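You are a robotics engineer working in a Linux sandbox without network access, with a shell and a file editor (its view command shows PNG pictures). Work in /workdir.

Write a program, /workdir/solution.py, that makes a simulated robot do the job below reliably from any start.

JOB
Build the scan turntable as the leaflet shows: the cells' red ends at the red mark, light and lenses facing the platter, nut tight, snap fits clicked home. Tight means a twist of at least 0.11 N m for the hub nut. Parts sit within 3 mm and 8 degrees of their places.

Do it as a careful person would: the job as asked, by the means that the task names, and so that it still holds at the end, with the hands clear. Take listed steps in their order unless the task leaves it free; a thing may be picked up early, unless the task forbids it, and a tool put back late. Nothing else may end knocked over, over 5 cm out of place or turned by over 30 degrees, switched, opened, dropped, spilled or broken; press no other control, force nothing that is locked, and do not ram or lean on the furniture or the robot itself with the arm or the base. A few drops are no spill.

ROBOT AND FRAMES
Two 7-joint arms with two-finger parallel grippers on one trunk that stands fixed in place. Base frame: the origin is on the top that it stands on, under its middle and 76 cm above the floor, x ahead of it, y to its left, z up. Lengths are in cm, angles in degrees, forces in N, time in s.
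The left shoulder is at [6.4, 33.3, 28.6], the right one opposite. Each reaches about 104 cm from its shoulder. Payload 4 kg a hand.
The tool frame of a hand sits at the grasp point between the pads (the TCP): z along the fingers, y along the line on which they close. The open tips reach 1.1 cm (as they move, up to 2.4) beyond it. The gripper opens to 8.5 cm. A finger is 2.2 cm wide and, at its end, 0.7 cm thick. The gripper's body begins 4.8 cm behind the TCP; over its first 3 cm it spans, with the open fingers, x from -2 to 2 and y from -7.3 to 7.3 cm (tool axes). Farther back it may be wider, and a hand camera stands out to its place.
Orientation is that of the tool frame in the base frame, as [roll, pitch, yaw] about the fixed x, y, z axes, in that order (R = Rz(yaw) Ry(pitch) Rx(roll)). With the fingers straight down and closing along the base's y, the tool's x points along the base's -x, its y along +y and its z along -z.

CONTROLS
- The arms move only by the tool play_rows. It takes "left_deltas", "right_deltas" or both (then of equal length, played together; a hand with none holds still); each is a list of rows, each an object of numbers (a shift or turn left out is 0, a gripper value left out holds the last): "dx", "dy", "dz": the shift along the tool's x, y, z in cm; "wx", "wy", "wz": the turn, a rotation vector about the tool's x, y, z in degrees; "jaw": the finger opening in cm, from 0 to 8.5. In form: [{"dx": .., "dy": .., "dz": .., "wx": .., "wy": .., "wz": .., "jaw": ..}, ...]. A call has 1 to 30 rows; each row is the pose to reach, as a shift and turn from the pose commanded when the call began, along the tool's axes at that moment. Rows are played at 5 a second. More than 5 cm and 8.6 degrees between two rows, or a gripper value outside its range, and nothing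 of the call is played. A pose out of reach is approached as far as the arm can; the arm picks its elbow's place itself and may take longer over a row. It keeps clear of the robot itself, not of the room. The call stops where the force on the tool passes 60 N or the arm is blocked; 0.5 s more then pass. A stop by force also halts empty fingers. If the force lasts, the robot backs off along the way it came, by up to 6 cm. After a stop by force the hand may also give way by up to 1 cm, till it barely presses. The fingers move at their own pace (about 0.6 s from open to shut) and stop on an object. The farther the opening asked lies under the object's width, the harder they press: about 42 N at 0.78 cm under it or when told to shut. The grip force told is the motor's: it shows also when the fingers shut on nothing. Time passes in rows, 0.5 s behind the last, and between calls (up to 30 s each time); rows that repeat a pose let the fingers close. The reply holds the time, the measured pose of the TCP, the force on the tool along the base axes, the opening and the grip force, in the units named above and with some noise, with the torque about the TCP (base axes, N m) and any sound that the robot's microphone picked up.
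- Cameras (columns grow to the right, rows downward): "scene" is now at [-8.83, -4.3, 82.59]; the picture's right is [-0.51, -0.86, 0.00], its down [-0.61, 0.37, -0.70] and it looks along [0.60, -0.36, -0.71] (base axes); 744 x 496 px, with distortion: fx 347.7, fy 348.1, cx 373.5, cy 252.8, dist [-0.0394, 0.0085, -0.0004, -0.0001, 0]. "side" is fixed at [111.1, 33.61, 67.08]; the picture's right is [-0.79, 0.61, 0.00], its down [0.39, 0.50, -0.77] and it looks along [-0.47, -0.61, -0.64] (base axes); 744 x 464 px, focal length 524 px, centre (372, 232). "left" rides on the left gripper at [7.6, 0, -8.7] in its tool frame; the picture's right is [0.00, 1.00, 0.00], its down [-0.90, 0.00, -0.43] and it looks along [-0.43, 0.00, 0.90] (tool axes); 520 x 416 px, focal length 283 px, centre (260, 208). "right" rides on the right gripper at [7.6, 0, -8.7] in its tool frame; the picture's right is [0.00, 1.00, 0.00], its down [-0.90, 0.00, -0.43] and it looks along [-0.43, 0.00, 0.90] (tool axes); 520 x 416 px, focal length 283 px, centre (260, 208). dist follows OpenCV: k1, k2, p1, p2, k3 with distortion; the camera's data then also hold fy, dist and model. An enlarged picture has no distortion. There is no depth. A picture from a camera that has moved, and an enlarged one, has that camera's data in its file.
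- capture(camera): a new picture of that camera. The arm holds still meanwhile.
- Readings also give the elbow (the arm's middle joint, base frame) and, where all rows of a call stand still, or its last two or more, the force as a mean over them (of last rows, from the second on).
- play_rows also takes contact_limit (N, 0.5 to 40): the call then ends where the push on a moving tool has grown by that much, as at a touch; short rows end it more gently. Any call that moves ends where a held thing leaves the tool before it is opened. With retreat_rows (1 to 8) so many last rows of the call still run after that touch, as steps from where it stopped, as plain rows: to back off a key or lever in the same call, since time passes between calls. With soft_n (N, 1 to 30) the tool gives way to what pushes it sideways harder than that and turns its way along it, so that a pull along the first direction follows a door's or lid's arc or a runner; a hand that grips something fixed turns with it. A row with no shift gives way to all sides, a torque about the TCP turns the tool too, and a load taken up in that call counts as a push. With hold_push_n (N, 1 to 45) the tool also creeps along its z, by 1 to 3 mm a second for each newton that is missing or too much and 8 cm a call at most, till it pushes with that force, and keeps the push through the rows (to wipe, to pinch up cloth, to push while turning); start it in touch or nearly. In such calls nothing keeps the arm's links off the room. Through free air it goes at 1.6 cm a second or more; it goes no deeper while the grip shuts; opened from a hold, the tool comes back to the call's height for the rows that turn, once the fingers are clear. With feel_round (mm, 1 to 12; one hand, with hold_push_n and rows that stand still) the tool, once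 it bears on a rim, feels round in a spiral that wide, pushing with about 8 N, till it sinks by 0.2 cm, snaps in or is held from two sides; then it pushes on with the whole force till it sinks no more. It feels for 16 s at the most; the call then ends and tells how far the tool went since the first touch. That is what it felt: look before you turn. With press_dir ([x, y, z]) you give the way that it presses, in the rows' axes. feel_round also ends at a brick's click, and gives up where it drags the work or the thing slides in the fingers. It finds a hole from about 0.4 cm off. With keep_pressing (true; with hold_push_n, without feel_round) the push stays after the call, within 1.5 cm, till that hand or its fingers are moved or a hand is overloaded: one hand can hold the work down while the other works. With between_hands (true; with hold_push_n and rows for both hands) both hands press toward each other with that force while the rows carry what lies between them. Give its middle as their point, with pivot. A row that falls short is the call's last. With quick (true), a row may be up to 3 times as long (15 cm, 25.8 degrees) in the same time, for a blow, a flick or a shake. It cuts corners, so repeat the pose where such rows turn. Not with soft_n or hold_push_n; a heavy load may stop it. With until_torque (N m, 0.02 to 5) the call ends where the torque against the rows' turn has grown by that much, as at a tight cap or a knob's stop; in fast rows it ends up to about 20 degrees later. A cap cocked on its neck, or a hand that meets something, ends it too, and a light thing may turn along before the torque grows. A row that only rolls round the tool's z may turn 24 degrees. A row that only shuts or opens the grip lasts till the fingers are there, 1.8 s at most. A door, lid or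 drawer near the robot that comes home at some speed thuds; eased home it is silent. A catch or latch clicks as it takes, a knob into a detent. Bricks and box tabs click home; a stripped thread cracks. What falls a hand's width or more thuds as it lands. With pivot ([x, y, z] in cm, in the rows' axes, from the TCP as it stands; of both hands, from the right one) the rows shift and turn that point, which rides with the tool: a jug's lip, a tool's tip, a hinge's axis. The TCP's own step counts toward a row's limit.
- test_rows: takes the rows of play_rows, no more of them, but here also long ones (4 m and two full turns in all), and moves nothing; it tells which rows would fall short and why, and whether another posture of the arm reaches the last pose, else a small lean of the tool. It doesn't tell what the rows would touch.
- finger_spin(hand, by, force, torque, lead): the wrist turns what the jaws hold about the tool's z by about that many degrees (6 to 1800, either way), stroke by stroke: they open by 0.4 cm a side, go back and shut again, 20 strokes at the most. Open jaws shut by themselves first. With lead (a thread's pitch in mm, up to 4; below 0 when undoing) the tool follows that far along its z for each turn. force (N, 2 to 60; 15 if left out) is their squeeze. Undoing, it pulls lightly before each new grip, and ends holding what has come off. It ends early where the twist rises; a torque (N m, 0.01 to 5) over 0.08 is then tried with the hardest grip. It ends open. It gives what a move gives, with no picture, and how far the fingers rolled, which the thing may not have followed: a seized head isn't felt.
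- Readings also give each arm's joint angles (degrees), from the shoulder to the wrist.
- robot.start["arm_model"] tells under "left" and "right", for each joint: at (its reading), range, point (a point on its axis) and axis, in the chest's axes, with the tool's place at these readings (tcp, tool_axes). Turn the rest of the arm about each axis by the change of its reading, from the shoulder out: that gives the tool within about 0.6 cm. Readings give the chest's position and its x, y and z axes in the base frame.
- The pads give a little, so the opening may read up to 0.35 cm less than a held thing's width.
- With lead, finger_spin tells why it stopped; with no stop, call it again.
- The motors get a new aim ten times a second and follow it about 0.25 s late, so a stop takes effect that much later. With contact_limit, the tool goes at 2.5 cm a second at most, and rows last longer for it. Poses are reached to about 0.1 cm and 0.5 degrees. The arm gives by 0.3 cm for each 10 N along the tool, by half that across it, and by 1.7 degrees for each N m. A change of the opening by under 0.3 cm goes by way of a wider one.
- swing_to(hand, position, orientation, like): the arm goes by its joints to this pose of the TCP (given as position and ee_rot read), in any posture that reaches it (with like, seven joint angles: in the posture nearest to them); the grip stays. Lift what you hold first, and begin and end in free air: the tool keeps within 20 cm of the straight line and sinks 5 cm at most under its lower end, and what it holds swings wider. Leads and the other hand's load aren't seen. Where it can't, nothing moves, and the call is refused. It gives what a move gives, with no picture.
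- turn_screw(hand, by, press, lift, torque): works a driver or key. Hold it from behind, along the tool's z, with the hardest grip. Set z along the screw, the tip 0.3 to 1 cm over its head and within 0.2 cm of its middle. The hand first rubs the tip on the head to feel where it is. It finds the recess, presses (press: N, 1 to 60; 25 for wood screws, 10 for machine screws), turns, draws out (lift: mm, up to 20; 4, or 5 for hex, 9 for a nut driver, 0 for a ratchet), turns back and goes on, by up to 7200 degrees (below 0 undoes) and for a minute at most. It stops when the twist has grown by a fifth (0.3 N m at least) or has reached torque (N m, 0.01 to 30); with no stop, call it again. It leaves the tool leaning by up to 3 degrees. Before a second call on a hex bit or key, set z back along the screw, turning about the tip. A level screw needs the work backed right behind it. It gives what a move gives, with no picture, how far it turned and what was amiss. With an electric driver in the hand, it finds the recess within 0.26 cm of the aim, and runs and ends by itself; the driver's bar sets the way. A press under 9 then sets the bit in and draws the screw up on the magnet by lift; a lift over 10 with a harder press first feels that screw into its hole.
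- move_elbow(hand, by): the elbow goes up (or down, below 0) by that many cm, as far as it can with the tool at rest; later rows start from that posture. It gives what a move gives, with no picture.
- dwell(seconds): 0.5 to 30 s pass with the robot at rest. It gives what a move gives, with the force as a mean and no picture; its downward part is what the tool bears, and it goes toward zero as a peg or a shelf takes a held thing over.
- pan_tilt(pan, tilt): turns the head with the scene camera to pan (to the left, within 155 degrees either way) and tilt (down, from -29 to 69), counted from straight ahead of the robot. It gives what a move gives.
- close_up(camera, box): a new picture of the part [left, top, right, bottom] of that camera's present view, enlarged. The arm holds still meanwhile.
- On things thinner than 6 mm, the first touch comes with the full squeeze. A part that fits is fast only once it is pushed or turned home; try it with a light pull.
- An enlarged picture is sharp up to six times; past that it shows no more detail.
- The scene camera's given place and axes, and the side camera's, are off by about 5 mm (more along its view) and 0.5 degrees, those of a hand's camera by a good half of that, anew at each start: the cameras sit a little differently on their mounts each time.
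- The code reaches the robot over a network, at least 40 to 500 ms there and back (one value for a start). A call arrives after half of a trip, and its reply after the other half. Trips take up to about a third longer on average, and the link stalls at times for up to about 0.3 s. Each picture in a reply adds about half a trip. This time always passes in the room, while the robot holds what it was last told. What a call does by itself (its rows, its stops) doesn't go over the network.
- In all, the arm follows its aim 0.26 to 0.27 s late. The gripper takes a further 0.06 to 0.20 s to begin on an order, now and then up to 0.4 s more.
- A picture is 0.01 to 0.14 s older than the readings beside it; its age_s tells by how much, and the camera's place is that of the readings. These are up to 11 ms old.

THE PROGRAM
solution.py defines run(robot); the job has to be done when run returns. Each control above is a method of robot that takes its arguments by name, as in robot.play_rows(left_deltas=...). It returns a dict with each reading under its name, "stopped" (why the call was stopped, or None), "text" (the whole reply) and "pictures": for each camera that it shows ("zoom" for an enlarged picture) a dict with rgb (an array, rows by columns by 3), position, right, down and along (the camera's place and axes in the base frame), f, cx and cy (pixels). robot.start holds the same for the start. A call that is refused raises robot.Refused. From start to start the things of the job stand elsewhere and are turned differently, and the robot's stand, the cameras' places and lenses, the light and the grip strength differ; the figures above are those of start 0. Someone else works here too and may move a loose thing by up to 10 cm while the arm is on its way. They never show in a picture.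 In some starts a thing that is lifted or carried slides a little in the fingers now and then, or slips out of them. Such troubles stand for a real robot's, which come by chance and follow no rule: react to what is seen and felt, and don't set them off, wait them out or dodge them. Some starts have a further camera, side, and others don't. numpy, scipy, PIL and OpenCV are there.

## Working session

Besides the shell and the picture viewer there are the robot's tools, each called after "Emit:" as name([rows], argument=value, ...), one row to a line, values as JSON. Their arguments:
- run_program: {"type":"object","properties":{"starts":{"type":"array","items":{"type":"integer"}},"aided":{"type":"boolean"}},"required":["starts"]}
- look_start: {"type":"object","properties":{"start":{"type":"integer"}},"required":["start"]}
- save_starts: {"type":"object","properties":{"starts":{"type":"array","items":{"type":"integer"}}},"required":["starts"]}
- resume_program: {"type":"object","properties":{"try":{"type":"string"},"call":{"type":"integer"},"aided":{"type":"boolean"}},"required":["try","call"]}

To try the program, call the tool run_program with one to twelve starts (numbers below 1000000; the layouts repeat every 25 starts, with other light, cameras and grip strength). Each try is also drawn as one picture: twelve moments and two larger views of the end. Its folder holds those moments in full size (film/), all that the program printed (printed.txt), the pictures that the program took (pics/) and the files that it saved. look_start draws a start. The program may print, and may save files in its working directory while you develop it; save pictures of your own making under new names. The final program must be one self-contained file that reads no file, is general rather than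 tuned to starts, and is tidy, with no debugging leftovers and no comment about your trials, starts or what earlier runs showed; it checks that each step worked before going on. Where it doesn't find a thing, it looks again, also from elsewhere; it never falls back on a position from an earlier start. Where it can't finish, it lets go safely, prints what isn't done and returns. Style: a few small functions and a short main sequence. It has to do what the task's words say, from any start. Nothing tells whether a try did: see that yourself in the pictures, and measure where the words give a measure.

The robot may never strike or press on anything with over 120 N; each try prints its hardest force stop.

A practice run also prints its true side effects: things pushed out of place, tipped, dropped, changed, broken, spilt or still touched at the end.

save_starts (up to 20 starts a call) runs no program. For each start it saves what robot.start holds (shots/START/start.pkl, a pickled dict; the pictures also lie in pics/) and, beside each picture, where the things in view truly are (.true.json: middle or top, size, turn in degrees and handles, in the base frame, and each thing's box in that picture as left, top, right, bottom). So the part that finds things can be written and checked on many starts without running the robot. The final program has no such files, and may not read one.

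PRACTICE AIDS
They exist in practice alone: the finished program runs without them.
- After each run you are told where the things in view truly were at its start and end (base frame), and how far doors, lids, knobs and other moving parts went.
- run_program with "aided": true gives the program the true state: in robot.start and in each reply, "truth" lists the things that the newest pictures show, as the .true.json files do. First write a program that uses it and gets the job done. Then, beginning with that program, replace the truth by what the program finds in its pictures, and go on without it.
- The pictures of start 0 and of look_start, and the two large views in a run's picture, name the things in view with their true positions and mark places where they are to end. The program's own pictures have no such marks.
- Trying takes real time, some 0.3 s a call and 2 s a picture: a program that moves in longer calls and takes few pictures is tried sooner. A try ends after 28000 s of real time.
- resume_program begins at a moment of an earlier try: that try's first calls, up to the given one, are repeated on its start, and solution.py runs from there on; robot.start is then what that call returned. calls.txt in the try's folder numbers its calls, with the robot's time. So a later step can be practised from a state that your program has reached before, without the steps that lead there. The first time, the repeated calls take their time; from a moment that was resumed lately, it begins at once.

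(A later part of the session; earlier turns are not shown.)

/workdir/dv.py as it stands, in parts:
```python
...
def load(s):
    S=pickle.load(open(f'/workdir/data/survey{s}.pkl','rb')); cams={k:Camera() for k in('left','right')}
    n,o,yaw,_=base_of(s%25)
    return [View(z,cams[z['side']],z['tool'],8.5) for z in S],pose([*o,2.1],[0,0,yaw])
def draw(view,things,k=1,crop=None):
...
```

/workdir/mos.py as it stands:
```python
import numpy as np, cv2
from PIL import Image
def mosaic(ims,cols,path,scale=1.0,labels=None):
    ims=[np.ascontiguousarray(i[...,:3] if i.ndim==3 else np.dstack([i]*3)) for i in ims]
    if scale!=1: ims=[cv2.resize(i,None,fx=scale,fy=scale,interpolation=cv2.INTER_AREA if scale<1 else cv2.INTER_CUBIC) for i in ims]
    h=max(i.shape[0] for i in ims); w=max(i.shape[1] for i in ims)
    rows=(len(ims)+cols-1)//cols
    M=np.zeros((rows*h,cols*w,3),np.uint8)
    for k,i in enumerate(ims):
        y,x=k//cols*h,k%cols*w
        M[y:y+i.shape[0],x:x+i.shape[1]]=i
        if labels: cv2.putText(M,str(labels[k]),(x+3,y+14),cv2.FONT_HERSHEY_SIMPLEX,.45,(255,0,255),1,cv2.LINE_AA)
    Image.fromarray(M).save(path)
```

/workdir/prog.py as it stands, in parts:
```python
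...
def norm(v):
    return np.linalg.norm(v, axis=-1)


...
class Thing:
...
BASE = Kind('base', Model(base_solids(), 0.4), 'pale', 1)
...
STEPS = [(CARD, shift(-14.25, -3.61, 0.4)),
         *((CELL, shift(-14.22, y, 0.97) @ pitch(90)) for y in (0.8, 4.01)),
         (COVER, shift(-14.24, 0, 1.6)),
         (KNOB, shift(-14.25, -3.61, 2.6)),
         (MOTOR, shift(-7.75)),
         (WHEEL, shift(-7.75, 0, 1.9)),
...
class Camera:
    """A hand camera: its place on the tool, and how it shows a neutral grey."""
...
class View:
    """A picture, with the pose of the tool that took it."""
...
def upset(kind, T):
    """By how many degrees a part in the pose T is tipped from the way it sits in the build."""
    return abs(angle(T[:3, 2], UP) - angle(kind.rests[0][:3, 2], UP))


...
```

Emit:
run_program(starts=[10,3], aided=true)

```text
start 10: the program ran to its end; ended at 2209 s after 1613 calls; force stops 0; side effects: none; picture: runs/023_start10/film.png
truly, at the start (base frame, cm): control card middle [31.6, -60.7, 2.6], turned 135.0 degrees; support roller middle [58.0, -39.6, 2.1], turned 45.0 degrees; support roller middle [62.2, -35.4, 2.1], turned 45.0 degrees; support roller middle [66.5, -31.1, 2.1], turned 45.0 degrees; thrust bush middle [47.0, -6.0, 0.5], turned -140.0 degrees; dotted platter middle [70.1, -4.5, 2.0], turned 152.0 degrees; gear motor middle [32.9, -34.1, 2.4], turned 8.0 degrees; drive wheel middle [32.4, -49.1, 1.8], turned 40.0 degrees; battery cell middle [61.0, -42.4, 1.6], turned 62.0 degrees; battery cell middle [49.2, -43.5, 1.9], turned 45.0 degrees; battery cover middle [21.9, -41.9, 2.2], turned -174.0 degrees; speed knob middle [23.9, -61.0, 1.1], turned 129.0 degrees; hub nut middle [74.0, -23.5, 1.9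], turned 19.0 degrees; prop stage middle [81.2, -12.7, 2.6], turned -91.0 degrees; camera mast middle [78.4, 4.9, 7.6], turned -126.0 degrees; fill light middle [85.0, 9.9, 1.0], turned 164.0 degrees
truly, at the end (base frame, cm): control card middle [47.0, -34.0, 4.2], turned -133.0 degrees; support roller middle [55.6, -25.9, 3.3], turned 106.0 degrees; support roller middle [49.6, -20.2, 3.3], turned 166.0 degrees; support roller middle [57.7, -17.8, 3.3], turned 46.0 degrees; thrust bush middle [54.3, -21.3, 3.9], turned -85.0 degrees; dotted platter middle [54.3, -21.3, 5.5], turned 175.0 degrees; gear motor middle [48.9, -26.9, 3.6], turned 47.0 degrees; drive wheel middle [48.9, -26.9, 4.9], turned 86.0 degrees; battery cell middle [41.5, -28.8, 3.2], turned 46.0 degrees; battery cell middle [43.8, -31.0, 3.2], turned 47.0 degrees; battery cover middle [44.4, -31.5, 5.0], turned 46.0 degrees; speed knob middle [47.0, -34.0, 5.6], turned 173.0 degrees; hub nut middle [49.6, -24.6, 6.0], turned -148.0 degrees; prop stage middle [81.2, -12.7, 2.6], turned -91.0 degrees; camera mast middle [78.5, 4.9, 7.6], turned -126.0 degrees; fill light middle [85.0, 9.9, 1.0], turned 164.0 degrees
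cell: there is no way to take hold of it; trying again
cell: there is no way to take hold of it; trying again
cell: the fingers met something on their way; trying again
cover: there is no way to take hold of it; trying again
motor: it does not go into its seat; trying again
motor: it does not go into its seat; trying again
nut: it does not go into its seat; trying again
nut: there is no way to take hold of it; trying again
nut: there is no way to take hold of it; trying again
nut: there is no way to take hold of it; trying again
nut: there is no way to take hold of it; trying again
nut: there is no way to take hold of it; trying again
nut: there is no way to take hold of it; trying again
nut: there is no way to take hold of it; trying again
nut: there is no way to take hold of it; trying again
Stopped, as the nut could not be fitted. Not fitted: nut, stage, mast, light, camera head.

start 3: the program ran to its end; ended at 378 s after 141 calls; force stops 0; side effects: none; picture: runs/023_start3/film.png
truly, at the start (base frame, cm): control card middle [29.3, -68.8, 2.6], turned -147.0 degrees; support roller middle [54.5, -43.2, 2.1], turned 45.0 degrees; support roller middle [58.7, -38.9, 2.1], turned 45.0 degrees; support roller middle [62.9, -34.7, 2.1], turned 45.0 degrees; thrust bush middle [64.3, -40.6, 1.1], turned 90.0 degrees; dotted platter middle [66.4, -10.1, 2.0], turned 47.0 degrees; gear motor middle [27.7, -61.1, 2.4], turned 12.0 degrees; drive wheel middle [25.7, -35.6, 1.8], turned -49.0 degrees; battery cell middle [58.0, -45.3, 1.6], turned -126.0 degrees; battery cell middle [48.7, -46.6, 1.6], turned 70.0 degrees; battery cover middle [21.9, -44.4, 2.2], turned 12.0 degrees; speed knob middle [45.2, -52.8, 1.8], turned 69.0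 degrees; hub nut middle [69.8, -22.6, 1.9], turned 45.0 degrees; prop stage middle [77.2, -23.6, 2.6], turned -77.0 degrees; camera mast middle [57.2, 6.0, 6.7], turned 54.0 degrees; fill light middle [82.8, -4.1, 1.9], turned -117.0 degrees
truly, at the end (base frame, cm): control card middle [42.3, -38.4, 4.2], turned -135.0 degrees; support roller middle [54.5, -43.2, 2.1], turned 45.0 degrees; support roller middle [58.7, -38.9, 2.1], turned 45.0 degrees; support roller middle [62.9, -34.7, 2.1], turned 45.0 degrees; thrust bush middle [64.3, -40.6, 1.1], turned 90.0 degrees; dotted platter middle [66.4, -10.1, 2.0], turned 47.0 degrees; gear motor middle [27.7, -61.1, 2.4], turned 12.0 degrees; drive wheel middle [25.7, -35.6, 1.8], turned -49.0 degrees; battery cell middle [58.0, -45.3, 1.6], turned -126.0 degrees; battery cell middle [48.7, -46.6, 1.6], turned 70.0 degrees; battery cover middle [21.9, -44.4, 2.2], turned 12.0 degrees; speed knob middle [45.2, -52.8, 1.8], turned 69.0 degrees; hub nut middle [69.8, -22.6, 1.9], turned 45.0 degrees; prop stage middle [77.2, -23.6, 2.6], turned -77.0 degrees; camera mast middle [57.2, 6.0, 6.7], turned 54.0 degrees; fill light middle [82.8, -4.1, 1.9], turned -117.0 degrees
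cell: there is no way to take hold of it; trying again
cell: there is no way to take hold of it; trying again
cell: there is no way to take hold of it; trying again
cell: there is no way to take hold of it; trying again
cell: there is no way to take hold of it; trying again
cell: there is no way to take hold of it; trying again
cell: there is no way to take hold of it; trying again
cell: there is no way to take hold of it; trying again
cell: there is no way to take hold of it; trying again
cell: there is no way to take hold of it; trying again
cell: there is no way to take hold of it; trying again
cell: there is no way to take hold of it; trying again
Stopped, as the cell could not be fitted. Not fitted: cell, cell, cover, knob, motor, drive wheel, bush, roller, roller, roller, platter, nut, stage, mast, light, camera head.
```

```bash
cd /workdir; grep -v "^\[[0-9]* [0-9]*s\]       " runs/023_start10/log.txt | cut -c1-190 | awk 'NR<=150'
```

```text
[55 115s] base [ 53.4  -22.27   2.09] [ 0.    0.   45.05] 0.69 mount [ 0.18 -0.03 -0.01] [ 0.48  0.12 -0.24] cast [-0.06  0.01] right cpu 58
[55 115s] loose cover(-36,8)0.78 mast(37,1)0.69 platter(24,1)0.75 motor(-23,6)0.70 stage(26,-13)0.88 cell(-18,-12)0.62 nut(14,-16)0.71 wheel(-34,-4)0.60 bush(7,16)0.87 roller(3,-16)0.65 roll
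[55 115s] == control card
[60 159s]   inspect control card at [-42.66 -11.8    0.39] upset 0.2 score 0.50 err [ 0.01 -0.09 -0.12] moved 0.02
[60 159s]   grip w 1.6 open 2.9 cost 0 tilt 0->0 goal [-14.25  -3.61   0.4 ] tool [0.   0.   2.88]
[73 177s]   in hand: seen-held [-0.09 -0.   -0.03] [-0.   -1.09  0.  ] score 0.48  [ 0.01  0.04 -0.08]
[73 177s]   picked opening 1.58 q [-36.  36.  17. 120. -22.  28.  23.]
[75 183s]   in hand: seen-held [-0.11 -0.   -0.01] [ 0.   -1.45 -0.02] score 0.44  [ 0.02 -0.04 -0.11]
[81 190s]   sink over 0.70 aside [ 0.06 -0.13] F [-0.93  0.82  4.52]
[88 197s]   sink over 0.01 aside [-0.09  0.01] F [0.  0.2 0. ]
[89 198s]   inserted [ 0.05 -0.04  0.01] fast False F [-1.03 -0.14  3.59]
[95 210s]   inspect control card at [-14.2   -3.65   2.04] upset 0.1 score 0.54 err [ 0.05  0.01 -0.07] moved 0.04
[95 210s] DONE control card [ 0.05 -0.04  0.04] 0.7deg score 0.54 cpu 60 real 259
[95 210s] == cell
[99 220s]   inspect cell at [-18.09 -12.02  -0.16] upset 0.7 score 0.58 err [-0.07 -0.06  0.03] moved 0.07
[99 220s]   grip w 1.38 open 2.7 cost 0 tilt 1->0 goal [-14.22   0.8    0.97] tool [1.98 0.   0.  ]
[107 230s]   in hand: seen-held [-0.05 -0.   -0.04] [-0.    1.07 -0.03] score 0.46  [-0.05 -0.01  0.02]
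[107 230s]   picked opening 1.36 q [-14.  39.   0. 107.  -0.  33.  59.]
[109 235s]   in hand: seen-held [-0.05 -0.   -0.02] [-0.    1.42 -0.04] score 0.48  [0.01 0.01 0.  ]
[117 243s]   sink over 0.55 aside [-0.04 -0.  ] F [-1.96 -2.67  3.52]
[125 250s]   sink over 0.53 aside [-0.15 -0.01] F [-3.42 -2.92  3.92]
[133 258s]   sink over 0.52 aside [ 0.07 -0.07] F [-2.09 -3.05  3.81]
[140 265s]   sink over 0.48 aside [-0.01  0.05] F [-2.42  0.78  4.48]
[148 272s]   sink over 0.53 aside [-0.04 -0.16] F [-4.39 -3.77  4.24]
[156 280s]   sink over 0.50 aside [0.08 0.04] F [-2.58 -1.45  4.11]
[164 288s]   sink over 0.50 aside [-0.24 -0.05] F [-5.33 -3.04  3.77]
[172 295s]   sink over 0.50 aside [-0.06 -0.25] F [-1.82 -0.66  4.17]
[180 302s]   sink over 0.50 aside [ 0.17 -0.02] F [ 2.13 -2.73  3.49]
[188 310s]   sink over 0.53 aside [0.06 0.27] F [3.65 1.77 4.13]
[196 317s]   sink over 0.48 aside [-0.22  0.18] F [-0.37 -0.51  4.42]
[204 324s]   sink over 0.47 aside [-0.2  -0.14] F [-2.95 -3.08  3.97]
[212 332s]   sink over 0.53 aside [ 0.07 -0.18] F [-2.49 -5.99  4.32]
[222 342s]   sink over 0.31 aside [0.19 0.1 ] F [3.88 0.87 4.39]
[230 350s]   sink over 0.28 aside [-0.08  0.22] F [2.41 4.58 4.62]
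[230 350s]   SETBACK in insert it does not go into its seat
[234 354s]   SETBACK in recover there is no way to take hold of it
[238 364s]   inspect cell at [-14.36   0.81   1.66] upset 12.8 score 0.60 err [-0.03 -0.05  0.05] moved 1.21
[238 364s]   grip w 1.38 open 2.7 cost 0 tilt 13->0 goal [-14.22   0.8    0.97] tool [1.98 0.   0.  ]
[249 376s]   in hand: seen-held [-0.05 -0.   -0.02] [ 0.    0.47 -0.01] score 0.35  [-0.01 -0.    0.03]
[249 376s]   picked opening 1.38 q [ 14.  37.   8. 111.   5.  43.  34.]
[251 380s]   in hand: seen-held [-0. -0. -0.] [-0.    0.65 -0.  ] score 0.46  [-0.01 -0.08  0.01]
[254 384s]   sink over 0.79 aside [-0.1  -0.11] F [-2.9  -2.14  3.27]
[262 391s]   sink over 0.90 aside [-0.12 -0.05] F [-4.29 -3.53  4.41]
[270 398s]   sink over 1.09 aside [0.13 0.  ] F [-2.78 -2.44  4.19]
[277 407s]   sink over 0.17 aside [-0.1   0.02] F [-5.55 -2.58  3.82]
[277 407s]   inserted [-0.12 -0.03  0.17] fast True F [-5.55 -2.58  3.82]
[283 419s]   inspect cell at [-14.34   0.8    1.19] upset 0.9 score 0.57 err [-0.1  -0.05  0.08] moved 0.06
[283 419s] DONE cell [-0.15 -0.    0.22] 0.9deg score 0.57 cpu 63 real 562
[283 419s] == cell
[287 430s]   inspect cell at [ -8.93 -19.59  -0.51] upset 1.1 score 0.56 err [-0.05 -0.02 -0.02] moved 0.07
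[287 430s]   grip w 1.38 open 2.1 cost 44 tilt 9->10 goal [-14.22   4.01   0.97] tool [2.17 0.   0.38]
[298 443s]   in hand: seen-held [-0.04 -0.01 -0.02] [-0.01 -0.04 -0.04] score 0.48  [-0.05 -0.09  0.01]
[298 443s]   picked opening 1.38 q [-2. 52.  6. 77.  4. 54. 66.]
[300 448s]   in hand: seen-held [-0.02 -0.01 -0.01] [-0.01  0.68 -0.03] score 0.56  [-0.01 -0.06  0.04]
[308 457s]   sink over 0.51 aside [-0.07 -0.09] F [-2.68 -2.32  3.89]
[316 464s]   sink over 0.48 aside [-0.18 -0.08] F [-1.29 -1.06  4.32]
[324 471s]   sink over 0.52 aside [ 0.   -0.13] F [-1.32 -2.32  4.1 ]
[332 479s]   sink over 0.48 aside [-0.11  0.04] F [-3.4  -2.07  4.26]
[340 487s]   sink over 0.52 aside [-0.1 -0.2] F [-1.3  -1.    4.01]
[343 490s]   sink over 0.48 aside [0.02 0.01] F [ 0.71 -1.41  4.34]
[351 498s]   sink over 0.48 aside [-0.3  -0.04] F [-4.6  -2.99  4.26]
[359 505s]   sink over 0.47 aside [-0.1 -0.3] F [-1.16 -0.9   4.05]
[367 513s]   sink over 0.48 aside [ 0.15 -0.1 ] F [-0.01 -3.59  4.76]
[375 520s]   sink over 0.47 aside [0.03 0.22] F [ 2.91 -0.13  3.73]
[383 528s]   sink over 0.51 aside [-0.25  0.11] F [-1.1   2.7   4.21]
[391 535s]   sink over 0.47 aside [-0.22 -0.24] F [-3.74 -0.16  4.02]
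[399 543s]   sink over 0.48 aside [ 0.08 -0.27] F [-0.95 -0.7   3.69]
[407 550s]   sink over 0.45 aside [0.18 0.06] F [1.68 0.92 3.99]
[415 558s]   sink over 0.46 aside [-0.07  0.15] F [0.41 3.69 3.87]
[415 558s]   SETBACK in insert it does not go into its seat
[419 563s]   SETBACK in recover there is no way to take hold of it
[423 571s]   inspect cell at [-14.31   3.99   1.62] upset 7.2 score 0.62 err [-0.04 -0.08  0.01] moved 0.37
[423 571s]   grip w 1.38 open 2.7 cost 0 tilt 7->0 goal [-14.22   4.01   0.97] tool [1.98 0.   0.  ]
[430 581s]   SETBACK in pick the fingers met something on their way
[434 590s]   inspect cell at [-14.3    4.02   1.65] upset 7.3 score 0.61 err [-0.05 -0.05  0.04] moved 0.04
[434 590s]   grip w 1.38 open 2.1 cost 14 tilt 7->0 goal [-14.22   4.01   0.97] tool [1.98 0.   0.  ]
[443 601s]   in hand: seen-held [-0.07 -0.   -0.02] [-0.    0.73 -0.02] score 0.48  [-0.03 -0.08  0.03]
[443 601s]   picked opening 1.40 q [ 20.  33.  14. 119.  -6.  35.  42.]
[445 604s]   in hand: seen-held [-0.01 -0.   -0.01] [-0.    1.19 -0.03] score 0.49  [-0.01 -0.02  0.07]
[450 610s]   sink over 0.54 aside [-0.1  -0.04] F [-1.39 -3.13  4.05]
[458 618s]   sink over 0.54 aside [-0.2  -0.03] F [-1.13 -0.5   4.13]
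[466 625s]   sink over 0.54 aside [-0.01 -0.07] F [-0.59 -3.65  4.02]
[474 633s]   sink over 0.49 aside [-0.09  0.05] F [-3.1  -1.57  4.6 ]
[482 640s]   sink over 0.49 aside [-0.1  -0.14] F [-3.29 -2.15  3.58]
[490 648s]   sink over 0.54 aside [0.01 0.06] F [ 0.71 -0.92  3.77]
[498 656s]   sink over 0.50 aside [-0.27 -0.07] F [-4.95 -0.54  4.24]
[506 663s]   sink over 0.49 aside [-0.11 -0.29] F [-1.88 -1.1   4.08]
[514 672s]   sink over 0.22 aside [ 0.12 -0.1 ] F [ 4.27 -1.68  3.51]
[522 680s]   sink over 0.17 aside [0.03 0.2 ] F [3.63 2.19 4.06]
[522 680s]   inserted [-0.11  0.05  0.17] fast True F [3.63 2.19 4.06]
[528 691s]   inspect cell at [-14.28   4.21   1.11] upset 0.5 score 0.62 err [-0.07  0.   -0.  ] moved 0.15
[528 691s] DONE cell [-0.09  0.2   0.14] 0.5deg score 0.62 cpu 66 real 965
[528 691s] == cover
[534 705s]   inspect cover at [-36.     8.45   0.07] upset 1.4 score 0.72 err [ 0.08  0.03 -0.03] moved 0.08
[534 705s]   grip w 1.24 open 2.5 cost 10 tilt 20->20 goal [-14.24   0.     1.6 ] tool [0.   2.32 3.67]
[547 719s]   in hand: seen-held [-0.08 -0.01 -0.09] [ 0.14 -1.27 -0.35] score 0.64  [ 0.01  0.04 -0.02]
[547 719s]   picked opening 1.18 q [-31.  33.  25. 138. -38.  37.   6.]
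[550 729s]   in hand: seen-held [-0.02  0.01 -0.  ] [-0.03 -0.43  0.02] score 0.68  [0.05 0.03 0.34]
[558 740s]   sink over 0.39 aside [-0.03  0.12] F [-3.68  1.18  3.75]
[566 747s]   sink over 0.43 aside [-0.15  0.05] F [-5.46  3.91  3.96]
[574 754s]   sink over 0.43 aside [0.09 0.03] F [-4.78  3.3   3.45]
[582 762s]   sink over 0.38 aside [-0.07  0.2 ] F [-1.53  0.72  3.09]
[586 766s]   sink over 0.42 aside [-0.02 -0.04] F [-4.55  0.57  3.28]
[594 774s]   sink over 0.41 aside [0.04 0.08] F [-1.95  4.43  2.75]
[602 782s]   sink over 0.37 aside [-0.28  0.07] F [-1.82  0.87  2.91]
[610 789s]   sink over 0.39 aside [-0.03 -0.11] F [-2.85 -1.93  3.28]
[617 797s]   sink over 0.34 aside [0.1 0. ] F [ 2.36 -0.82  3.4 ]
[625 804s]   sink over 0.43 aside [0.08 0.22] F [0.85 3.94 3.62]
[633 812s]   sink over 0.38 aside [-0.22  0.2 ] F [-1.05  1.03  3.55]
[641 819s]   sink over 0.41 aside [-0.11 -0.08] F [-4.87 -0.37  3.3 ]
[649 827s]   sink over 0.37 aside [ 0.1  -0.04] F [-2.16 -2.66  3.19]
[657 835s]   sink over 0.40 aside [0.18 0.11] F [2.34 2.7  3.34]
[667 845s]   sink over 0.36 aside [-0.06  0.29] F [-0.29  1.94  3.41]
[667 845s]   SETBACK in insert it does not go into its seat
[671 850s]   SETBACK in recover there is no way to take hold of it
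[675 860s]   inspect cover at [-14.25   0.08   2.99] upset 0.4 score 0.76 err [-0.02  0.01 -0.02] moved 1.90
[682 872s]   pressed fast True
[688 883s]   inspect cover at [-14.27   0.05   2.88] upset 0.1 score 0.74 err [-0.02 -0.03 -0.03] moved 0.12
[688 883s] DONE cover [-0.03  0.05  0.06] 0.2deg score 0.74 cpu 68 real 1190
[688 883s] == knob
[694 896s]   inspect knob at [-48.31  -6.48  -0.97] upset 90.5 score 0.53 err [-0.05 -0.04  0.02] moved 0.17
[694 896s]   grip w 2.2 open 3.5 cost 42 tilt 31->60 goal [-40.  -14.   -1.2] tool [1.84 0.   2.59]
[704 911s]   in hand: seen-held [-0.09 -0.   -0.07] [-0.    0.05 -0.  ] score 0.47  [-0.04 -0.03  0.05]
[704 911s]   picked opening 2.12 q [-71.  44.  19. 118. -50.  53. -11.]
[710 930s]   in hand: seen-held [-0.06 -0.   -0.05] [-0.    0.26 -0.  ] score 0.68  [ 0.01 -0.01  0.  ]
[718 950s]   inspect knob at [-40.19 -14.02  -0.31] upset 1.3 score 0.70 err [ 0.02 -0.02 -0.02] moved 0.10
[718 950s]   grip w 2.2 open 3.5 cost 0 tilt 1->0 goal [-14.25  -3.61   2.6 ] tool [0.   0.   2.76]
[731 966s]   in hand: seen-held [-0.07 -0.01 -0.03] [-0.01 -6.85 -0.  ] score 0.60  [ 0.03 -0.1  -0.08]
[731 966s]   picked opening 2.22 q [-54.  38. -16. 116.  23.  28. -21.]
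[735 973s]   in hand: seen-held [-0.05 -0.   -0.04] [ 0.   -6.75 -0.  ] score 0.58  [ 0.05  0.01 -0.07]
[742 980s]   sink over -0.07 aside [0.05 0.09] F [ 0.2 -0.2 -0.4]
[742 980s]   inserted [0.1  0.02 0.33] fast False F [ 0.2 -0.2 -0.4]
[748 991s]   inspect knob at [-14.22  -3.47   3.69] upset 1.5 score 0.64 err [0.01 0.02 0.08] moved 0.18
[754 1002s]   pressed fast True
[758 1010s]   inspect knob at [-14.25  -3.5    3.57] upset 0.8 score 0.65 err [ 0.01 -0.02  0.05] moved 0.14
[758 1010s] DONE knob [-0.    0.11  0.07] 0.8deg score 0.65 cpu 70 real 1290
[758 1010s] == motor
[764 1023s]   inspect motor at [-22.8    6.11   0.36] upset 4.9 score 0.62 err [-0.03  0.02  0.05] moved 0.11
[764 1023s]   grip w 4.4 open 5.7 cost 0 tilt 5->0 goal [-7.75  0.    0.  ] tool [0.   0.   2.91]
[772 1034s]   in hand: seen-held [-0.1   0.01 -0.01] [ 0.04  4.   -0.05] score 0.65  [-0.04  0.06  0.04]
[772 1034s]   picked opening 4.43 q [ -5.  29. -11. 139.  40.  16. -35.]
[776 1041s]   in hand: seen-held [0.21 0.01 0.03] [ 0.02 11.16 -0.01] score 0.64  [-0.02 -0.02  0.01]
[779 1045s]   sink over 0.66 aside [-0.01 -0.03] F [-0.68  0.33  3.38]
[787 1052s]   sink over 0.64 aside [0.03 0.03] F [-0.79  0.36  3.77]
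[790 1056s]   sink over 0.68 aside [ 0.03 -0.04] F [-0.57  1.53  3.83]
[795 1061s]   sink over 0.67 aside [-0.   -0.02] F [-1.02  0.01  3.26]
[799 1066s]   sink over 0.66 aside [-0.01  0.01] F [ 0.05 -0.4   3.56]
[803 1070s]   sink over 0.69 aside [ 0.05 -0.08] F [-0.91  0.05  4.06]
[813 1081s]   sink over 0.32 aside [-0.03  0.15] F [-0.3   2.14  3.5 ]
[821 1088s]   sink over 0.33 aside [ 0.11 -0.08] F [2.64 0.17 3.81]
```

```bash
cd /workdir; grep -v "^\[[0-9]* [0-9]*s\]       " runs/023_start10/log.txt | cut -c1-170 | awk 'NR>150' | grep -v "sink over" | head -110; grep  "^\[[0-9]* [0-9]*s\]       " runs/023_start10/log.txt | sed 's/^\[[0-9]* [0-9]*s\] *//; s/[0-9.]\+/N/g' | sort | uniq -c | sort -rn | head -20
```

```text
[875 1140s]   SETBACK in insert it does not go into its seat
[881 1151s]   recovered motor at [-25.98   0.05   0.32] upset 0.4 score 0.62 err [-12.89 -12.92  -2.49]
[885 1159s]   inspect motor at [-26.19   0.4    0.32] upset 4.3 score 0.60 err [-0.09 -0.02  0.01] moved 0.38
[885 1159s]   grip w 4.4 open 5.7 cost 0 tilt 4->0 goal [-7.75  0.    0.  ] tool [0.   0.   2.91]
[891 1170s]   in hand: seen-held [-0.13  0.01 -0.04] [ 0.02  2.1  -0.02] score 0.68  [-0.02 -0.02  0.02]
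[891 1170s]   picked opening 4.45 q [ -8.  30.   3. 136.  11.  14. -16.]
[893 1175s]   in hand: seen-held [0.15 0.01 0.03] [0.01 9.53 0.01] score 0.69  [-0.04 -0.02  0.06]
[1018 1298s]   SETBACK in insert it does not go into its seat
[1024 1310s]   recovered motor at [-26.02  -0.1    0.31] upset 0.3 score 0.60 err [-12.91 -12.96  -2.4 ]
[1028 1318s]   inspect motor at [-26.28   0.32   0.28] upset 4.0 score 0.60 err [-0.1  -0.04 -0.03] moved 0.48
[1028 1318s]   grip w 4.4 open 5.7 cost 0 tilt 4->0 goal [-7.75  0.    0.  ] tool [0.   0.   2.91]
[1034 1329s]   in hand: seen-held [-0.1   0.01 -0.02] [ 0.02  2.08 -0.01] score 0.71  [-0.11  0.07 -0.03]
[1034 1329s]   picked opening 4.48 q [ -8.  30.   5. 136.   6.  14.  -9.]
[1036 1334s]   in hand: seen-held [0.07 0.01 0.02] [0.02 6.47 0.01] score 0.77  [-0.02 -0.03  0.02]
[1045 1344s]   inserted [ 0.06 -0.    0.17] fast False F [-1.32 -0.8   6.67]
[1051 1356s]   inspect motor at [-7.89  0.16  1.6 ] upset 0.8 score 0.68 err [-0.08  0.06 -0.02] moved 0.25
[1055 1366s]   pressed fast True
[1059 1375s]   inspect motor at [-7.88  0.11  1.46] upset 3.6 score 0.63 err [-0.05  0.04 -0.05] moved 0.20
[1059 1375s] DONE motor [-0.13  0.11 -0.04] 3.6deg score 0.63 cpu 74 real 1682
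[1059 1375s] == drive wheel
[1064 1389s]   inspect drive wheel at [-33.8   -4.1   -0.24] upset 1.0 score 0.74 err [0.02 0.02 0.05] moved 0.15
[1064 1389s]   grip w 2.4 open 3.7 cost 0 tilt 1->0 goal [-7.75  0.    1.9 ] tool [0.   0.   2.65]
[1070 1398s]   in hand: seen-held [-0.05 -0.01 -0.03] [-0.03 -0.3   0.  ] score 0.71  [-0.01 -0.02  0.06]
[1070 1398s]   picked opening 2.37 q [-34.  31.  -2. 132.   0.  16.   1.]
[1072 1404s]   in hand: seen-held [-0.05 -0.01 -0.02] [-0.03  0.15  0.  ] score 0.79  [-0.05 -0.07  0.06]
[1088 1421s]   inserted [-0.12  0.03  0.45] fast False F [-0.7 -0.4  0.3]
[1094 1432s]   inspect drive wheel at [-7.94  0.09  2.97] upset 0.8 score 0.77 err [-0.07 -0.02  0.05] moved 0.25
[1103 1445s]   pressed fast True
[1107 1454s]   inspect drive wheel at [-7.92  0.06  2.86] upset 0.7 score 0.76 err [-0.04 -0.03  0.05] moved 0.11
[1107 1454s] DONE drive wheel [-0.17  0.06  0.1 ] 0.7deg score 0.76 cpu 76 real 1744
[1107 1454s] == bush
[1113 1466s]   inspect bush at [ 7.   15.98 -1.48] upset 0.6 score 0.60 err [ 0.04 -0.02  0.11] moved 0.12
[1113 1466s]   grip w 2.6 open 3.9 cost 10 tilt 1->0 goal [-0.    0.    1.33] tool [0.   0.   2.79]
[1125 1482s]   in hand: seen-held [-0.03 -0.01  0.  ] [-0.    0.25  0.  ] score 0.46  [ 0.   -0.04  0.14]
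[1125 1482s]   picked opening 2.58 q [ 47.  46.  22.  97. -23.  42. -54.]
[1127 1486s]   in hand: seen-held [-0.03 -0.01  0.01] [-0.    0.62  0.  ] score 0.64  [0.   0.03 0.09]
[1132 1498s]   inserted [-0.08  0.    0.15] fast False F [-2.09 -2.24  3.62]
[1138 1508s]   inspect bush at [-0.14  0.02  1.88] upset 0.2 score 0.69 err [-0.02 -0.05  0.07] moved 0.12
[1138 1508s] DONE bush [-0.14  0.02  0.05] 0.2deg score 0.69 cpu 77 real 1791
[1138 1508s] == roller
[1142 1520s]   inspect roller at [  2.97 -15.5    0.01] upset 0.0 score 0.61 err [-0.03 -0.02 -0.  ] moved 0.16
[1142 1520s]   grip w 2.17 open 3.5 cost 0 tilt 0->0 goal [4.81 0.   1.2 ] tool [1.91 0.   0.  ]
[1153 1534s]   in hand: seen-held [-0.02 -0.01 -0.04] [-0.    3.76 -0.02] score 0.54  [-0.07  0.01 -0.09]
[1153 1534s]   picked opening 2.18 q [ 1. 55. -1. 69.  1. 56. 43.]
[1155 1538s]   in hand: seen-held [-0.06 -0.   -0.05] [-0.    3.44 -0.02] score 0.51  [-0.   -0.06 -0.14]
[1191 1577s]   inserted [-0.13 -0.03 -0.02] fast False F [-4.19 -2.34  4.12]
[1197 1588s]   inspect roller at [4.67 0.01 1.21] upset 2.1 score 0.67 err [-0.11 -0.05 -0.  ] moved 0.05
[1197 1588s] DONE roller [-0.14  0.01  0.01] 2.4deg score 0.67 cpu 78 real 1864
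[1197 1588s] == roller
[1201 1600s]   inspect roller at [ -3.03 -15.52   0.08] upset 1.2 score 0.72 err [-0.06  0.03  0.07] moved 0.24
[1201 1600s]   grip w 2.17 open 3.5 cost 0 tilt 1->0 goal [-2.41  4.17  1.2 ] tool [-1.91  0.    0.  ]
[1214 1618s]   in hand: seen-held [ 0.02 -0.   -0.  ] [-0.    4.21 -0.02] score 0.45  [ 0.01 -0.01  0.09]
[1214 1618s]   picked opening 2.16 q [   4.   51.   12.   79.  -11.   52. -126.]
[1216 1623s]   in hand: seen-held [-0.02 -0.01  0.01] [ 0.   -0.59 -0.03] score 0.61  [-0.01 -0.01  0.1 ]
[1226 1635s]   inserted [-0.1  -0.01  0.16] fast False F [-5.17  1.94  3.56]
[1232 1646s]   inspect roller at [-2.5   4.21  1.22] upset 2.8 score 0.67 err [-0.04  0.04  0.01] moved 0.15
[1232 1646s] DONE roller [-0.09  0.04  0.02] 3.2deg score 0.67 cpu 79 real 1910
[1232 1646s] == roller
[1237 1661s]   inspect roller at [ -8.96 -15.5   -0.01] upset 1.1 score 0.63 err [-0.06  0.04 -0.02] moved 0.07
[1237 1661s]   grip w 2.17 open 3.5 cost 0 tilt 1->0 goal [-2.41 -4.17  1.2 ] tool [-1.91  0.    0.  ]
[1250 1676s]   in hand: seen-held [-0.03 -0.01 -0.06] [-0.    4.17 -0.02] score 0.50  [-0.02 -0.01 -0.1 ]
[1250 1676s]   picked opening 2.17 q [-13.  47.  -8.  90.   7.  43.  47.]
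[1252 1680s]   in hand: seen-held [-0.07 -0.   -0.03] [ 0.   -0.69 -0.02] score 0.46  [-0.03 -0.05 -0.13]
[1262 1692s]   inserted [-0.12  0.01  0.03] fast False F [-3.   -3.43  3.66]
[1268 1704s]   inspect roller at [-2.58 -4.17  1.16] upset 1.5 score 0.60 err [-0.08 -0.14 -0.05] moved 0.09
[1268 1704s] DONE roller [-0.18 -0.   -0.04] 2.2deg score 0.60 cpu 80 real 1958
[1268 1704s] == platter
[1273 1718s]   inspect platter at [24.41  0.63 -0.08] upset 0.3 score 0.78 err [-0.   -0.05  0.  ] moved 0.06
[1273 1718s]   grip w 5 open 6.3 cost 0 tilt 0->0 goal [-0.    0.    2.33] tool [0.  0.  2.8]
[1281 1730s]   in hand: seen-held [-0.01 -0.01 -0.06] [-0.07 -0.05  0.  ] score 0.86  [-0.02  0.03  0.02]
[1281 1730s]   picked opening 4.94 q [ 24.  71.   3.  34.  -3.  76. -32.]
[1283 1734s]   in hand: seen-held [-0.01 -0.01 -0.06] [-0.07 -0.19 -0.  ] score 0.87  [-0.08 -0.01  0.01]
[1311 1767s]   inserted [-0.09 -0.03  0.01] fast False F [-2.23 -0.45  3.  ]
[1317 1780s]   inspect platter at [-0.06 -0.06  3.43] upset 0.1 score 0.71 err [-0.01 -0.05  0.02] moved 0.04
[1317 1780s] DONE platter [-0.06 -0.06 -0.01] 0.1deg score 0.71 cpu 81 real 2022
[1317 1780s] == nut
[1321 1791s]   inspect nut at [ 13.67 -15.48  -0.19] upset 6.8 score 0.67 err [ 0.01 -0.03 -0.01] moved 0.23
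[1321 1791s]   grip w 2.39 open 3.7 cost 0 tilt 7->0 goal [0.  0.  5.2] tool [0.   0.   2.85]
[1332 1805s]   in hand: seen-held [-0.11 -0.01 -0.07] [-0.01 -7.12  0.  ] score 0.75  [-0.    0.04  0.  ]
[1332 1805s]   picked opening 2.36 q [ 6. 71.  2. 32. -8. 80.  5.]
[1334 1810s]   in hand: seen-held [-0.18 -0.01 -0.1 ] [-0.06 -1.13  0.  ] score 0.71  [ 0.06 -0.   -0.1 ]
[1369 1848s]   inserted [-0.17  0.04  0.04] fast False F [-1.63 -1.56  3.7 ]
[1375 1859s]   inspect nut at [-0.18  0.04  6.28] upset 9.8 score 0.72 err [-0.06 -0.07  0.06] moved 0.19
[1375 1859s]   grip w 2.39 open 3.7 cost 0 tilt 10->0 goal [0.  0.  5.2] tool [0.   0.   2.85]
[1383 1870s]   in hand: seen-held [-0.05 -0.   -0.02] [-0.01 -4.01  0.  ] score 0.78  [-0.07 -0.07  0.04]
[1383 1870s]   picked opening 2.32 q [13. 43.  1. 83. -2. 64. -2.]
[1385 1872s]   in hand: seen-held [-0.06 -0.   -0.02] [ 0.01 -3.85  0.  ] score 0.77  [-0.08 -0.    0.04]
[1489 1978s]   SETBACK in insert it does not go into its seat
[1495 1989s]   recovered nut at [-24.02  -3.85  -0.23] upset 0.3 score 0.72 err [-14.25 -19.78  -7.84]
[1499 1997s]   inspect nut at [-23.83  -4.19  -0.2 ] upset 0.9 score 0.72 err [ 0.02  0.01 -0.01] moved 0.40
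[1499 1997s]   grip w 2.39 open 3.7 cost 0 tilt 1->0 goal [0.  0.  5.2] tool [0.   0.   2.85]
[1510 2010s]   in hand: seen-held [-0.14 -0.   -0.08] [-0.   -4.24 -0.  ] score 0.76  [ 0.03  0.02 -0.01]
[1510 2010s]   picked opening 2.30 q [ -9.  33.   8. 126.  -9.  22.  12.]
[1512 2016s]   in hand: seen-held [-0.15 -0.01 -0.07] [-0.01 -3.95  0.  ] score 0.74  [-0.07  0.    0.02]
[1525 2032s]   inserted [-0.02  0.29  0.03] fast False F [-5.21  0.92  3.97]
[1531 2043s]   inspect nut at [-0.06  0.33  6.27] upset 9.9 score 0.72 err [-0.07  0.03  0.06] moved 0.23
[1531 2043s]   grip w 2.39 open 3.7 cost 0 tilt 10->0 goal [0.  0.  5.2] tool [0.   0.   2.85]
[1537 2052s]   in hand: seen-held [-0.06 -0.   -0.02] [ 0.01 -4.2   0.  ] score 0.75  [-0.07  0.03  0.05]
[1537 2052s]   picked opening 2.37 q [14. 43.  2. 84. -3. 63. -4.]
[1539 2055s]   in hand: seen-held [-0.06  0.   -0.01] [ 0.01 -4.59  0.  ] score 0.67  [-0.05 -0.03  0.18]
[1571 2090s]   inserted [-0.06  0.03  0.22] fast False F [-1.02 -0.32  3.63]
[1577 2102s]   inspect nut at [ 1.   -0.34  3.09] upset 126.4 score 0.51 err [ 4.74  2.8  -0.82] moved 2.26
[1577 2102s]   SETBACK in move there is no way to take hold of it
[1581 2114s]   inspect nut at [1.45 0.71 4.08] upset 117.9 score 0.49 err [4.32 3.86 0.16] moved 0.99
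[1581 2114s]   SETBACK in move there is no way to take hold of it
[1585 2126s]   inspect nut at [ 0.63 -0.21  3.42] upset 118.7 score 0.53 err [ 4.39  2.63 -0.49] moved 0.80
[1585 2126s]   SETBACK in move there is no way to take hold of it
[1589 2138s]   inspect nut at [ 0.9  -0.45  4.02] upset 119.5 score 0.54 err [4.76 2.65 0.11] moved 0.72
[1589 2138s]   SETBACK in move there is no way to take hold of it
[1593 2151s]   inspect nut at [1.35 0.81 3.88] upset 113.8 score 0.53 err [ 4.18  3.86 -0.03] moved 0.44
    153 play_rows stopped in row N (right hand): the force on the tool changed by as much as was asked; the commanded pose now l
     20 move_elbow right hand out of reach, approached as far as the arm can: row N
      6 play_rows stopped in row N (right hand): the force on the tool changed by as much as was asked; the commanded pose now 
      3 play_rows heard: snap | stopped in row N (right hand): the force on the tool changed by as much as was asked; the commanded pose now 
      2 play_rows heard: snap
      1 play_rows heard: snap | stopped in row N (right hand): the force on the tool changed by as much as was asked; the commanded pose now l
```

```bash
cd /workdir; awk '/^\[1539/,/^\[1581/' runs/023_start10/log.txt | cut -c1-200; sed -n '1568,1578p' runs/023_start10/calls.txt | cut -c1-260; ls runs/023_start10 runs/023_start10/film; grep -v "^\[[0-9]* [0-9]*s\]       " runs/023_start3/log.txt | cut -c1-220 | head -18
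```

```text
[1539 2055s]   in hand: seen-held [-0.06  0.   -0.01] [ 0.01 -4.59  0.  ] score 0.67  [-0.05 -0.03  0.18]
[1542 2058s]       play_rows stopped in row 7 (right hand): the force on the tool changed by as much as was asked; the commanded pose now l
[1543 2060s]   sink over 0.25 aside [ 0.04 -0.05] F [-1.14 -0.31  4.13]
[1550 2066s]       play_rows stopped in row 4 (right hand): the force on the tool changed by as much as was asked; the commanded pose now l
[1551 2068s]   sink over 0.27 aside [0.07 0.03] F [-1.35  0.23  4.22]
[1558 2074s]       play_rows stopped in row 5 (right hand): the force on the tool changed by as much as was asked; the commanded pose now l
[1559 2076s]   sink over 0.23 aside [0.02 0.01] F [-1.71 -0.42  4.43]
[1562 2079s]       play_rows stopped in row 3 (right hand): the force on the tool changed by as much as was asked; the commanded pose now l
[1563 2080s]   sink over 0.25 aside [-0.01  0.04] F [-1.44 -0.59  4.37]
[1566 2083s]       play_rows stopped in row 3 (right hand): the force on the tool changed by as much as was asked; the commanded pose now l
[1567 2085s]   sink over 0.29 aside [ 0.11 -0.06] F [-1.4  -0.61  4.48]
[1569 2087s]       play_rows stopped in row 3 (right hand): the force on the tool changed by as much as was asked; the commanded pose now l
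[1570 2089s]   sink over 0.21 aside [0.02 0.04] F [-1.14 -0.36  4.25]
[1571 2090s]   inserted [-0.06  0.03  0.22] fast False F [-1.02 -0.32  3.63]
[1577 2102s]   inspect nut at [ 1.   -0.34  3.09] upset 126.4 score 0.51 err [ 4.74  2.8  -0.82] moved 2.26
[1577 2102s]   SETBACK in move there is no way to take hold of it
[1581 2114s]   inspect nut at [1.45 0.71 4.08] upset 117.9 score 0.49 err [4.32 3.86 0.16] moved 0.99
1568 2085.6 s play_rows
1569 2087.0 s play_rows
1570 2088.6 s play_rows
1571 2090.2 s play_rows
1572 2091.8 s play_rows
1573 2093.0 s play_rows
1574 2096.0 s play_rows
1575 2096.1 s close_up
1576 2101.5 s play_rows
1577 2101.6 s close_up
1578 2109.2 s play_rows
runs/023_start10:
calls.txt
end.png
film
film.png
log.txt
pics
printed.txt
prog_used.py
rec.pkl
solution.py

runs/023_start10/film:
00_0s.png
01_57s.png
02_112s.png
03_210s.png
04_328s.png
05_505s.png
06_767s.png
07_1010s.png
08_1243s.png
09_1458s.png
10_1801s.png
11_2209s.png
[55 116s] base [ 49.86 -25.81   2.11] [ 0.    0.   45.01] 0.69 mount [-0.19  0.18  0.04] [0.22 0.05 0.1 ] cast [-0.02 -0.01] right cpu 35
[55 116s] loose cover(-33,7)0.73 mast(28,17)0.70 platter(23,-1)0.79 head(32,-15)0.69 motor(-41,-9)0.73 stage(21,-18)0.90 light(39,-8)0.74 cell(-16,-14)0.60 cell(-16,-14)0.60 nut(16,-12)0.68 wheel(-24,10)0.63 knob(-22,-16
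[55 116s] == control card
[60 160s]   inspect control card at [-44.92 -15.9    0.36] upset 0.1 score 0.56 err [ 0.05 -0.02 -0.13] moved 0.14
[60 160s]   grip w 1.6 open 2.9 cost 0 tilt 0->0 goal [-14.25  -3.61   0.4 ] tool [0.   0.   2.88]
[71 174s]   in hand: seen-held [-0.09  0.01 -0.07] [-0.03 -0.76  0.04] score 0.40  [ 0.02  0.02 -0.12]
[71 174s]   picked opening 1.60 q [-50.  39.  10. 110. -12.  32. 101.]
[73 180s]   in hand: seen-held [-0.07  0.01 -0.1 ] [-0.07 -0.5   0.05] score 0.40  [ 0.03 -0.02 -0.14]
[75 184s]   sink over -0.02 aside [-0.02  0.07] F [ 0.2 -0.2  0.1]
[76 186s]   inserted [ 0.04  0.07 -0.03] fast False F [-1.03  0.49  4.12]
[82 198s]   inspect control card at [-14.28  -3.55   2.  ] upset 0.1 score 0.57 err [-0.03 -0.01 -0.09] moved 0.07
[82 198s] DONE control card [-0.03  0.06  0.  ] 0.4deg score 0.57 cpu 37 real 207
[82 198s] == cell
[86 210s]   inspect cell at [-15.62 -13.9   -0.47] upset 0.4 score 0.62 err [-0.05 -0.08  0.03] moved 0.11
[86 210s]   SETBACK in move there is no way to take hold of it
[90 222s]   inspect cell at [-15.64 -13.89  -0.5 ] upset 0.7 score 0.60 err [-0.07 -0.08  0.01] moved 0.04
[90 222s]   SETBACK in move there is no way to take hold of it
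[94 236s]   inspect cell at [-15.63 -13.9   -0.51] upset 0.6 score 0.63 err [-0.06 -0.09 -0.01] moved 0.02
```

View /workdir/runs/023_start10/end.png

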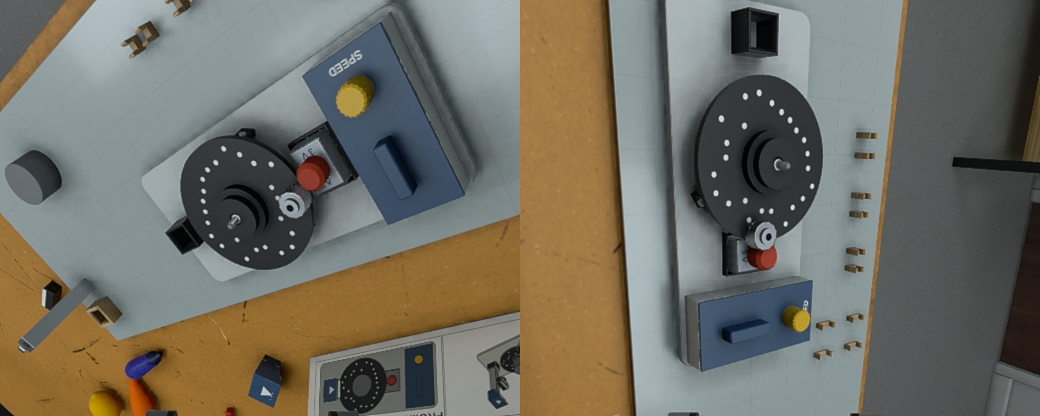

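```bash
cd /workdir; cat > rc.py <<'E'
from dv import *
from PIL import Image
KIND={k.name:k for k in [BASE]+[k for k,_ in STEPS]}
def recs(run):
    out=[]
    with open(f'/workdir/runs/{run}/rec.pkl','rb') as f:
        while True:
            try: out.append(pickle.load(f))
            except Exception: return out
def camera_of(R):
    c=Camera(); k=R[0][1]; c.mount,c.cast=k['mount'],k['cast']; return c
def view(run,p,cam):
    rgb=np.array(Image.open(f'/workdir/runs/{run}/pics/{p["n"]:03d}_zoom.png').convert('RGB'))
    v=View(dict(rgb=rgb,f=p['focal'],cx=p['centre'][0]+.5,cy=p['centre'][1]+.5),cam,p['tool'],p['opening']); v.truth=p['truth']; v.n=p['n']; return v
def thing(t): return Thing(KIND[t[0]],t[1],t[2])
E
python - <<'E'
from rc import *
R=recs('023_start10'); last=None
for tag,k in R:
    for p in k.get('views',[]):
        for x in p['truth']:
            if x['name']=='control card':
                c=np.array(x['centre'])
                if last is None or norm(c-last)>.02: print(tag,p['n'],c,x.get('turn'))
                last=c
print(R[5][1]['views'][0]['truth'][0] if 'views' in R[5][1] else R[4][1]['views'][0]['truth'][0])
E
```

```text
survey 3 [ 31.6 -60.7   2.6] None
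hand 73 [ 31.6 -60.8   2.6] None
above 64 [ 31.6 -60.7   2.6] None
hand 75 [ 45.6 -34.7   5.9] None
inspect 93 [ 45.9 -34.9   4.2] None
inspect 526 [ 45.8 -34.8   4.2] None
inspect 883 [ 45.8 -34.9   4.2] None
hand 1385 [ 45.9 -34.7   4.2] None
hand 1539 [ 47.  -34.    4.2] None
{'name': 'control card', 'centre': [45.6, -34.7, 5.9], 'size': [5.0, 4.0, 3.3], 'yaw': -135.0, 'tilt': 0, 'foot_top_z': [4.2, 7.5]}
```

```bash
cd /workdir; python - <<'E'
from rc import *
run='023_start10'; R=recs(run); cam=camera_of(R); ims=[];lab=[]
for tag,k in R:
    if tag=='inspect' and k['part'][0]=='nut' and k['views'][0]['n']<1560:
        t=thing(k['part'])
        for p in k['views']:
            v=view(run,p,cam); tr=[x for x in p['truth'] if x['name']=='hub nut'][0]
            ims.append(draw(v,[t],1,260)); lab.append(f"{p['n']} {tr['tilt']} {upset(NUT,t.pose):.0f}")
mosaic(ims,4,'pics/a.png',1,lab)
E
```

```text
Traceback (most recent call last):
  File "<stdin>", line 7, in <module>
  File "/workdir/rc.py", line 13, in view
    rgb=np.array(Image.open(f'/workdir/runs/{run}/pics/{p["n"]:03d}_zoom.png').convert('RGB'))
                 ~~~~~~~~~~^^^^^^^^^^^^^^^^^^^^^^^^^^^^^^^^^^^^^^^^^^^^^^^^^^^
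FileNotFoundError: [Errno 2] No such file or directory: '/workdir/runs/023_start10/pics/1319_zoom.png'
```

View /workdir/pics/a.png

```text
The path /workdir/pics/a.png does not exist. Please provide a valid path.
```

```bash
cd /workdir; ls runs/023_start10/pics | grep -v json | tr '\n' ' '; ls runs/023_start3/pics | grep -c zoom.png
```

```text
000_left.png 000_right.png 000_scene.png 000_side.png 004_zoom.png 008_zoom.png 014_zoom.png 017_zoom.png 019_zoom.png 022_zoom.png 024_zoom.png 027_zoom.png 029_zoom.png 034_zoom.png 037_zoom.png 039_zoom.png 042_zoom.png 047_zoom.png 051_zoom.png 054_zoom.png 058_zoom.png 063_zoom.png 066_zoom.png 071_zoom.png 075_zoom.png 077_zoom.png 082_zoom.png 092_zoom.png 094_zoom.png 1082_zoom.png 1084_zoom.png 1086_zoom.png 1090_zoom.png 1092_zoom.png 1105_zoom.png 1107_zoom.png 1113_zoom.png 1115_zoom.png 1119_zoom.png 1121_zoom.png 1123_zoom.png 1127_zoom.png 1129_zoom.png 1149_zoom.png 114_zoom.png 1151_zoom.png 1162_zoom.png 1164_zoom.png 1167_zoom.png 1171_zoom.png 1175_zoom.png 117_zoom.png 1183_zoom.png 1185_zoom.png 1194_zoom.png 1196_zoom.png 1198_zoom.png 119_zoom.png 1200_zoom.png 1202_zoom.png 1211_zoom.png 1214_zoom.png 121_zoom.png 124_zoom.png 1254_zoom.png 1256_zoom.png 1258_zoom.png 1260_zoom.png 1265_zoom.png 1273_zoom.png 1276_zoom.png 1290_zoom.png 1292_zoom.png 1295_zoom.png 1297_zoom.png 1301_zoom.png 130_zoom.png 1310_zoom.png 1312_zoom.png 1326_zoom.png 1328_zoom.png 132_zoom.png 1332_zoom.png 1334_zoom.png 1336_zoom.png 1342_zoom.png 1344_zoom.png 1376_zoom.png 1378_zoom.png 1380_zoom.png 1382_zoom.png 1384_zoom.png 1394_zoom.png 1396_zoom.png 1435_zoom.png 1437_zoom.png 1439_zoom.png 1445_zoom.png 1447_zoom.png 1560_zoom.png 1563_zoom.png 1565_zoom.png 1574_zoom.png 1576_zoom.png 1593_zoom.png 1595_zoom.png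 1597_zoom.png 1601_zoom.png 1603_zoom.png 1639_zoom.png 1641_zoom.png 1644_zoom.png 1646_zoom.png 1648_zoom.png 1650_zoom.png 1652_zoom.png 1654_zoom.png 1656_zoom.png 1658_zoom.png 1660_zoom.png 1662_zoom.png 1664_zoom.png 1666_zoom.png 1668_zoom.png 1670_zoom.png 1673_zoom.png 1678_zoom.png 267_zoom.png 269_zoom.png 272_zoom.png 281_zoom.png 283_zoom.png 315_zoom.png 317_zoom.png 319_zoom.png 322_zoom.png 324_zoom.png 333_zoom.png 335_zoom.png 461_zoom.png 463_zoom.png 465_zoom.png 472_zoom.png 475_zoom.png 477_zoom.png 484_zoom.png 486_zoom.png 569_zoom.png 572_zoom.png 574_zoom.png 578_zoom.png 582_zoom.png 591_zoom.png 595_zoom.png 721_zoom.png 723_zoom.png 732_zoom.png 736_zoom.png 740_zoom.png 742_zoom.png 746_zoom.png 753_zoom.png 759_zoom.png 765_zoom.png 767_zoom.png 772_zoom.png 781_zoom.png 785_zoom.png 796_zoom.png 798_zoom.png 806_zoom.png 809_zoom.png 811_zoom.png 815_zoom.png 817_zoom.png 823_zoom.png 827_zoom.png 936_zoom.png 938_zoom.png 940_zoom.png 944_zoom.png 946_zoom.png 53
```

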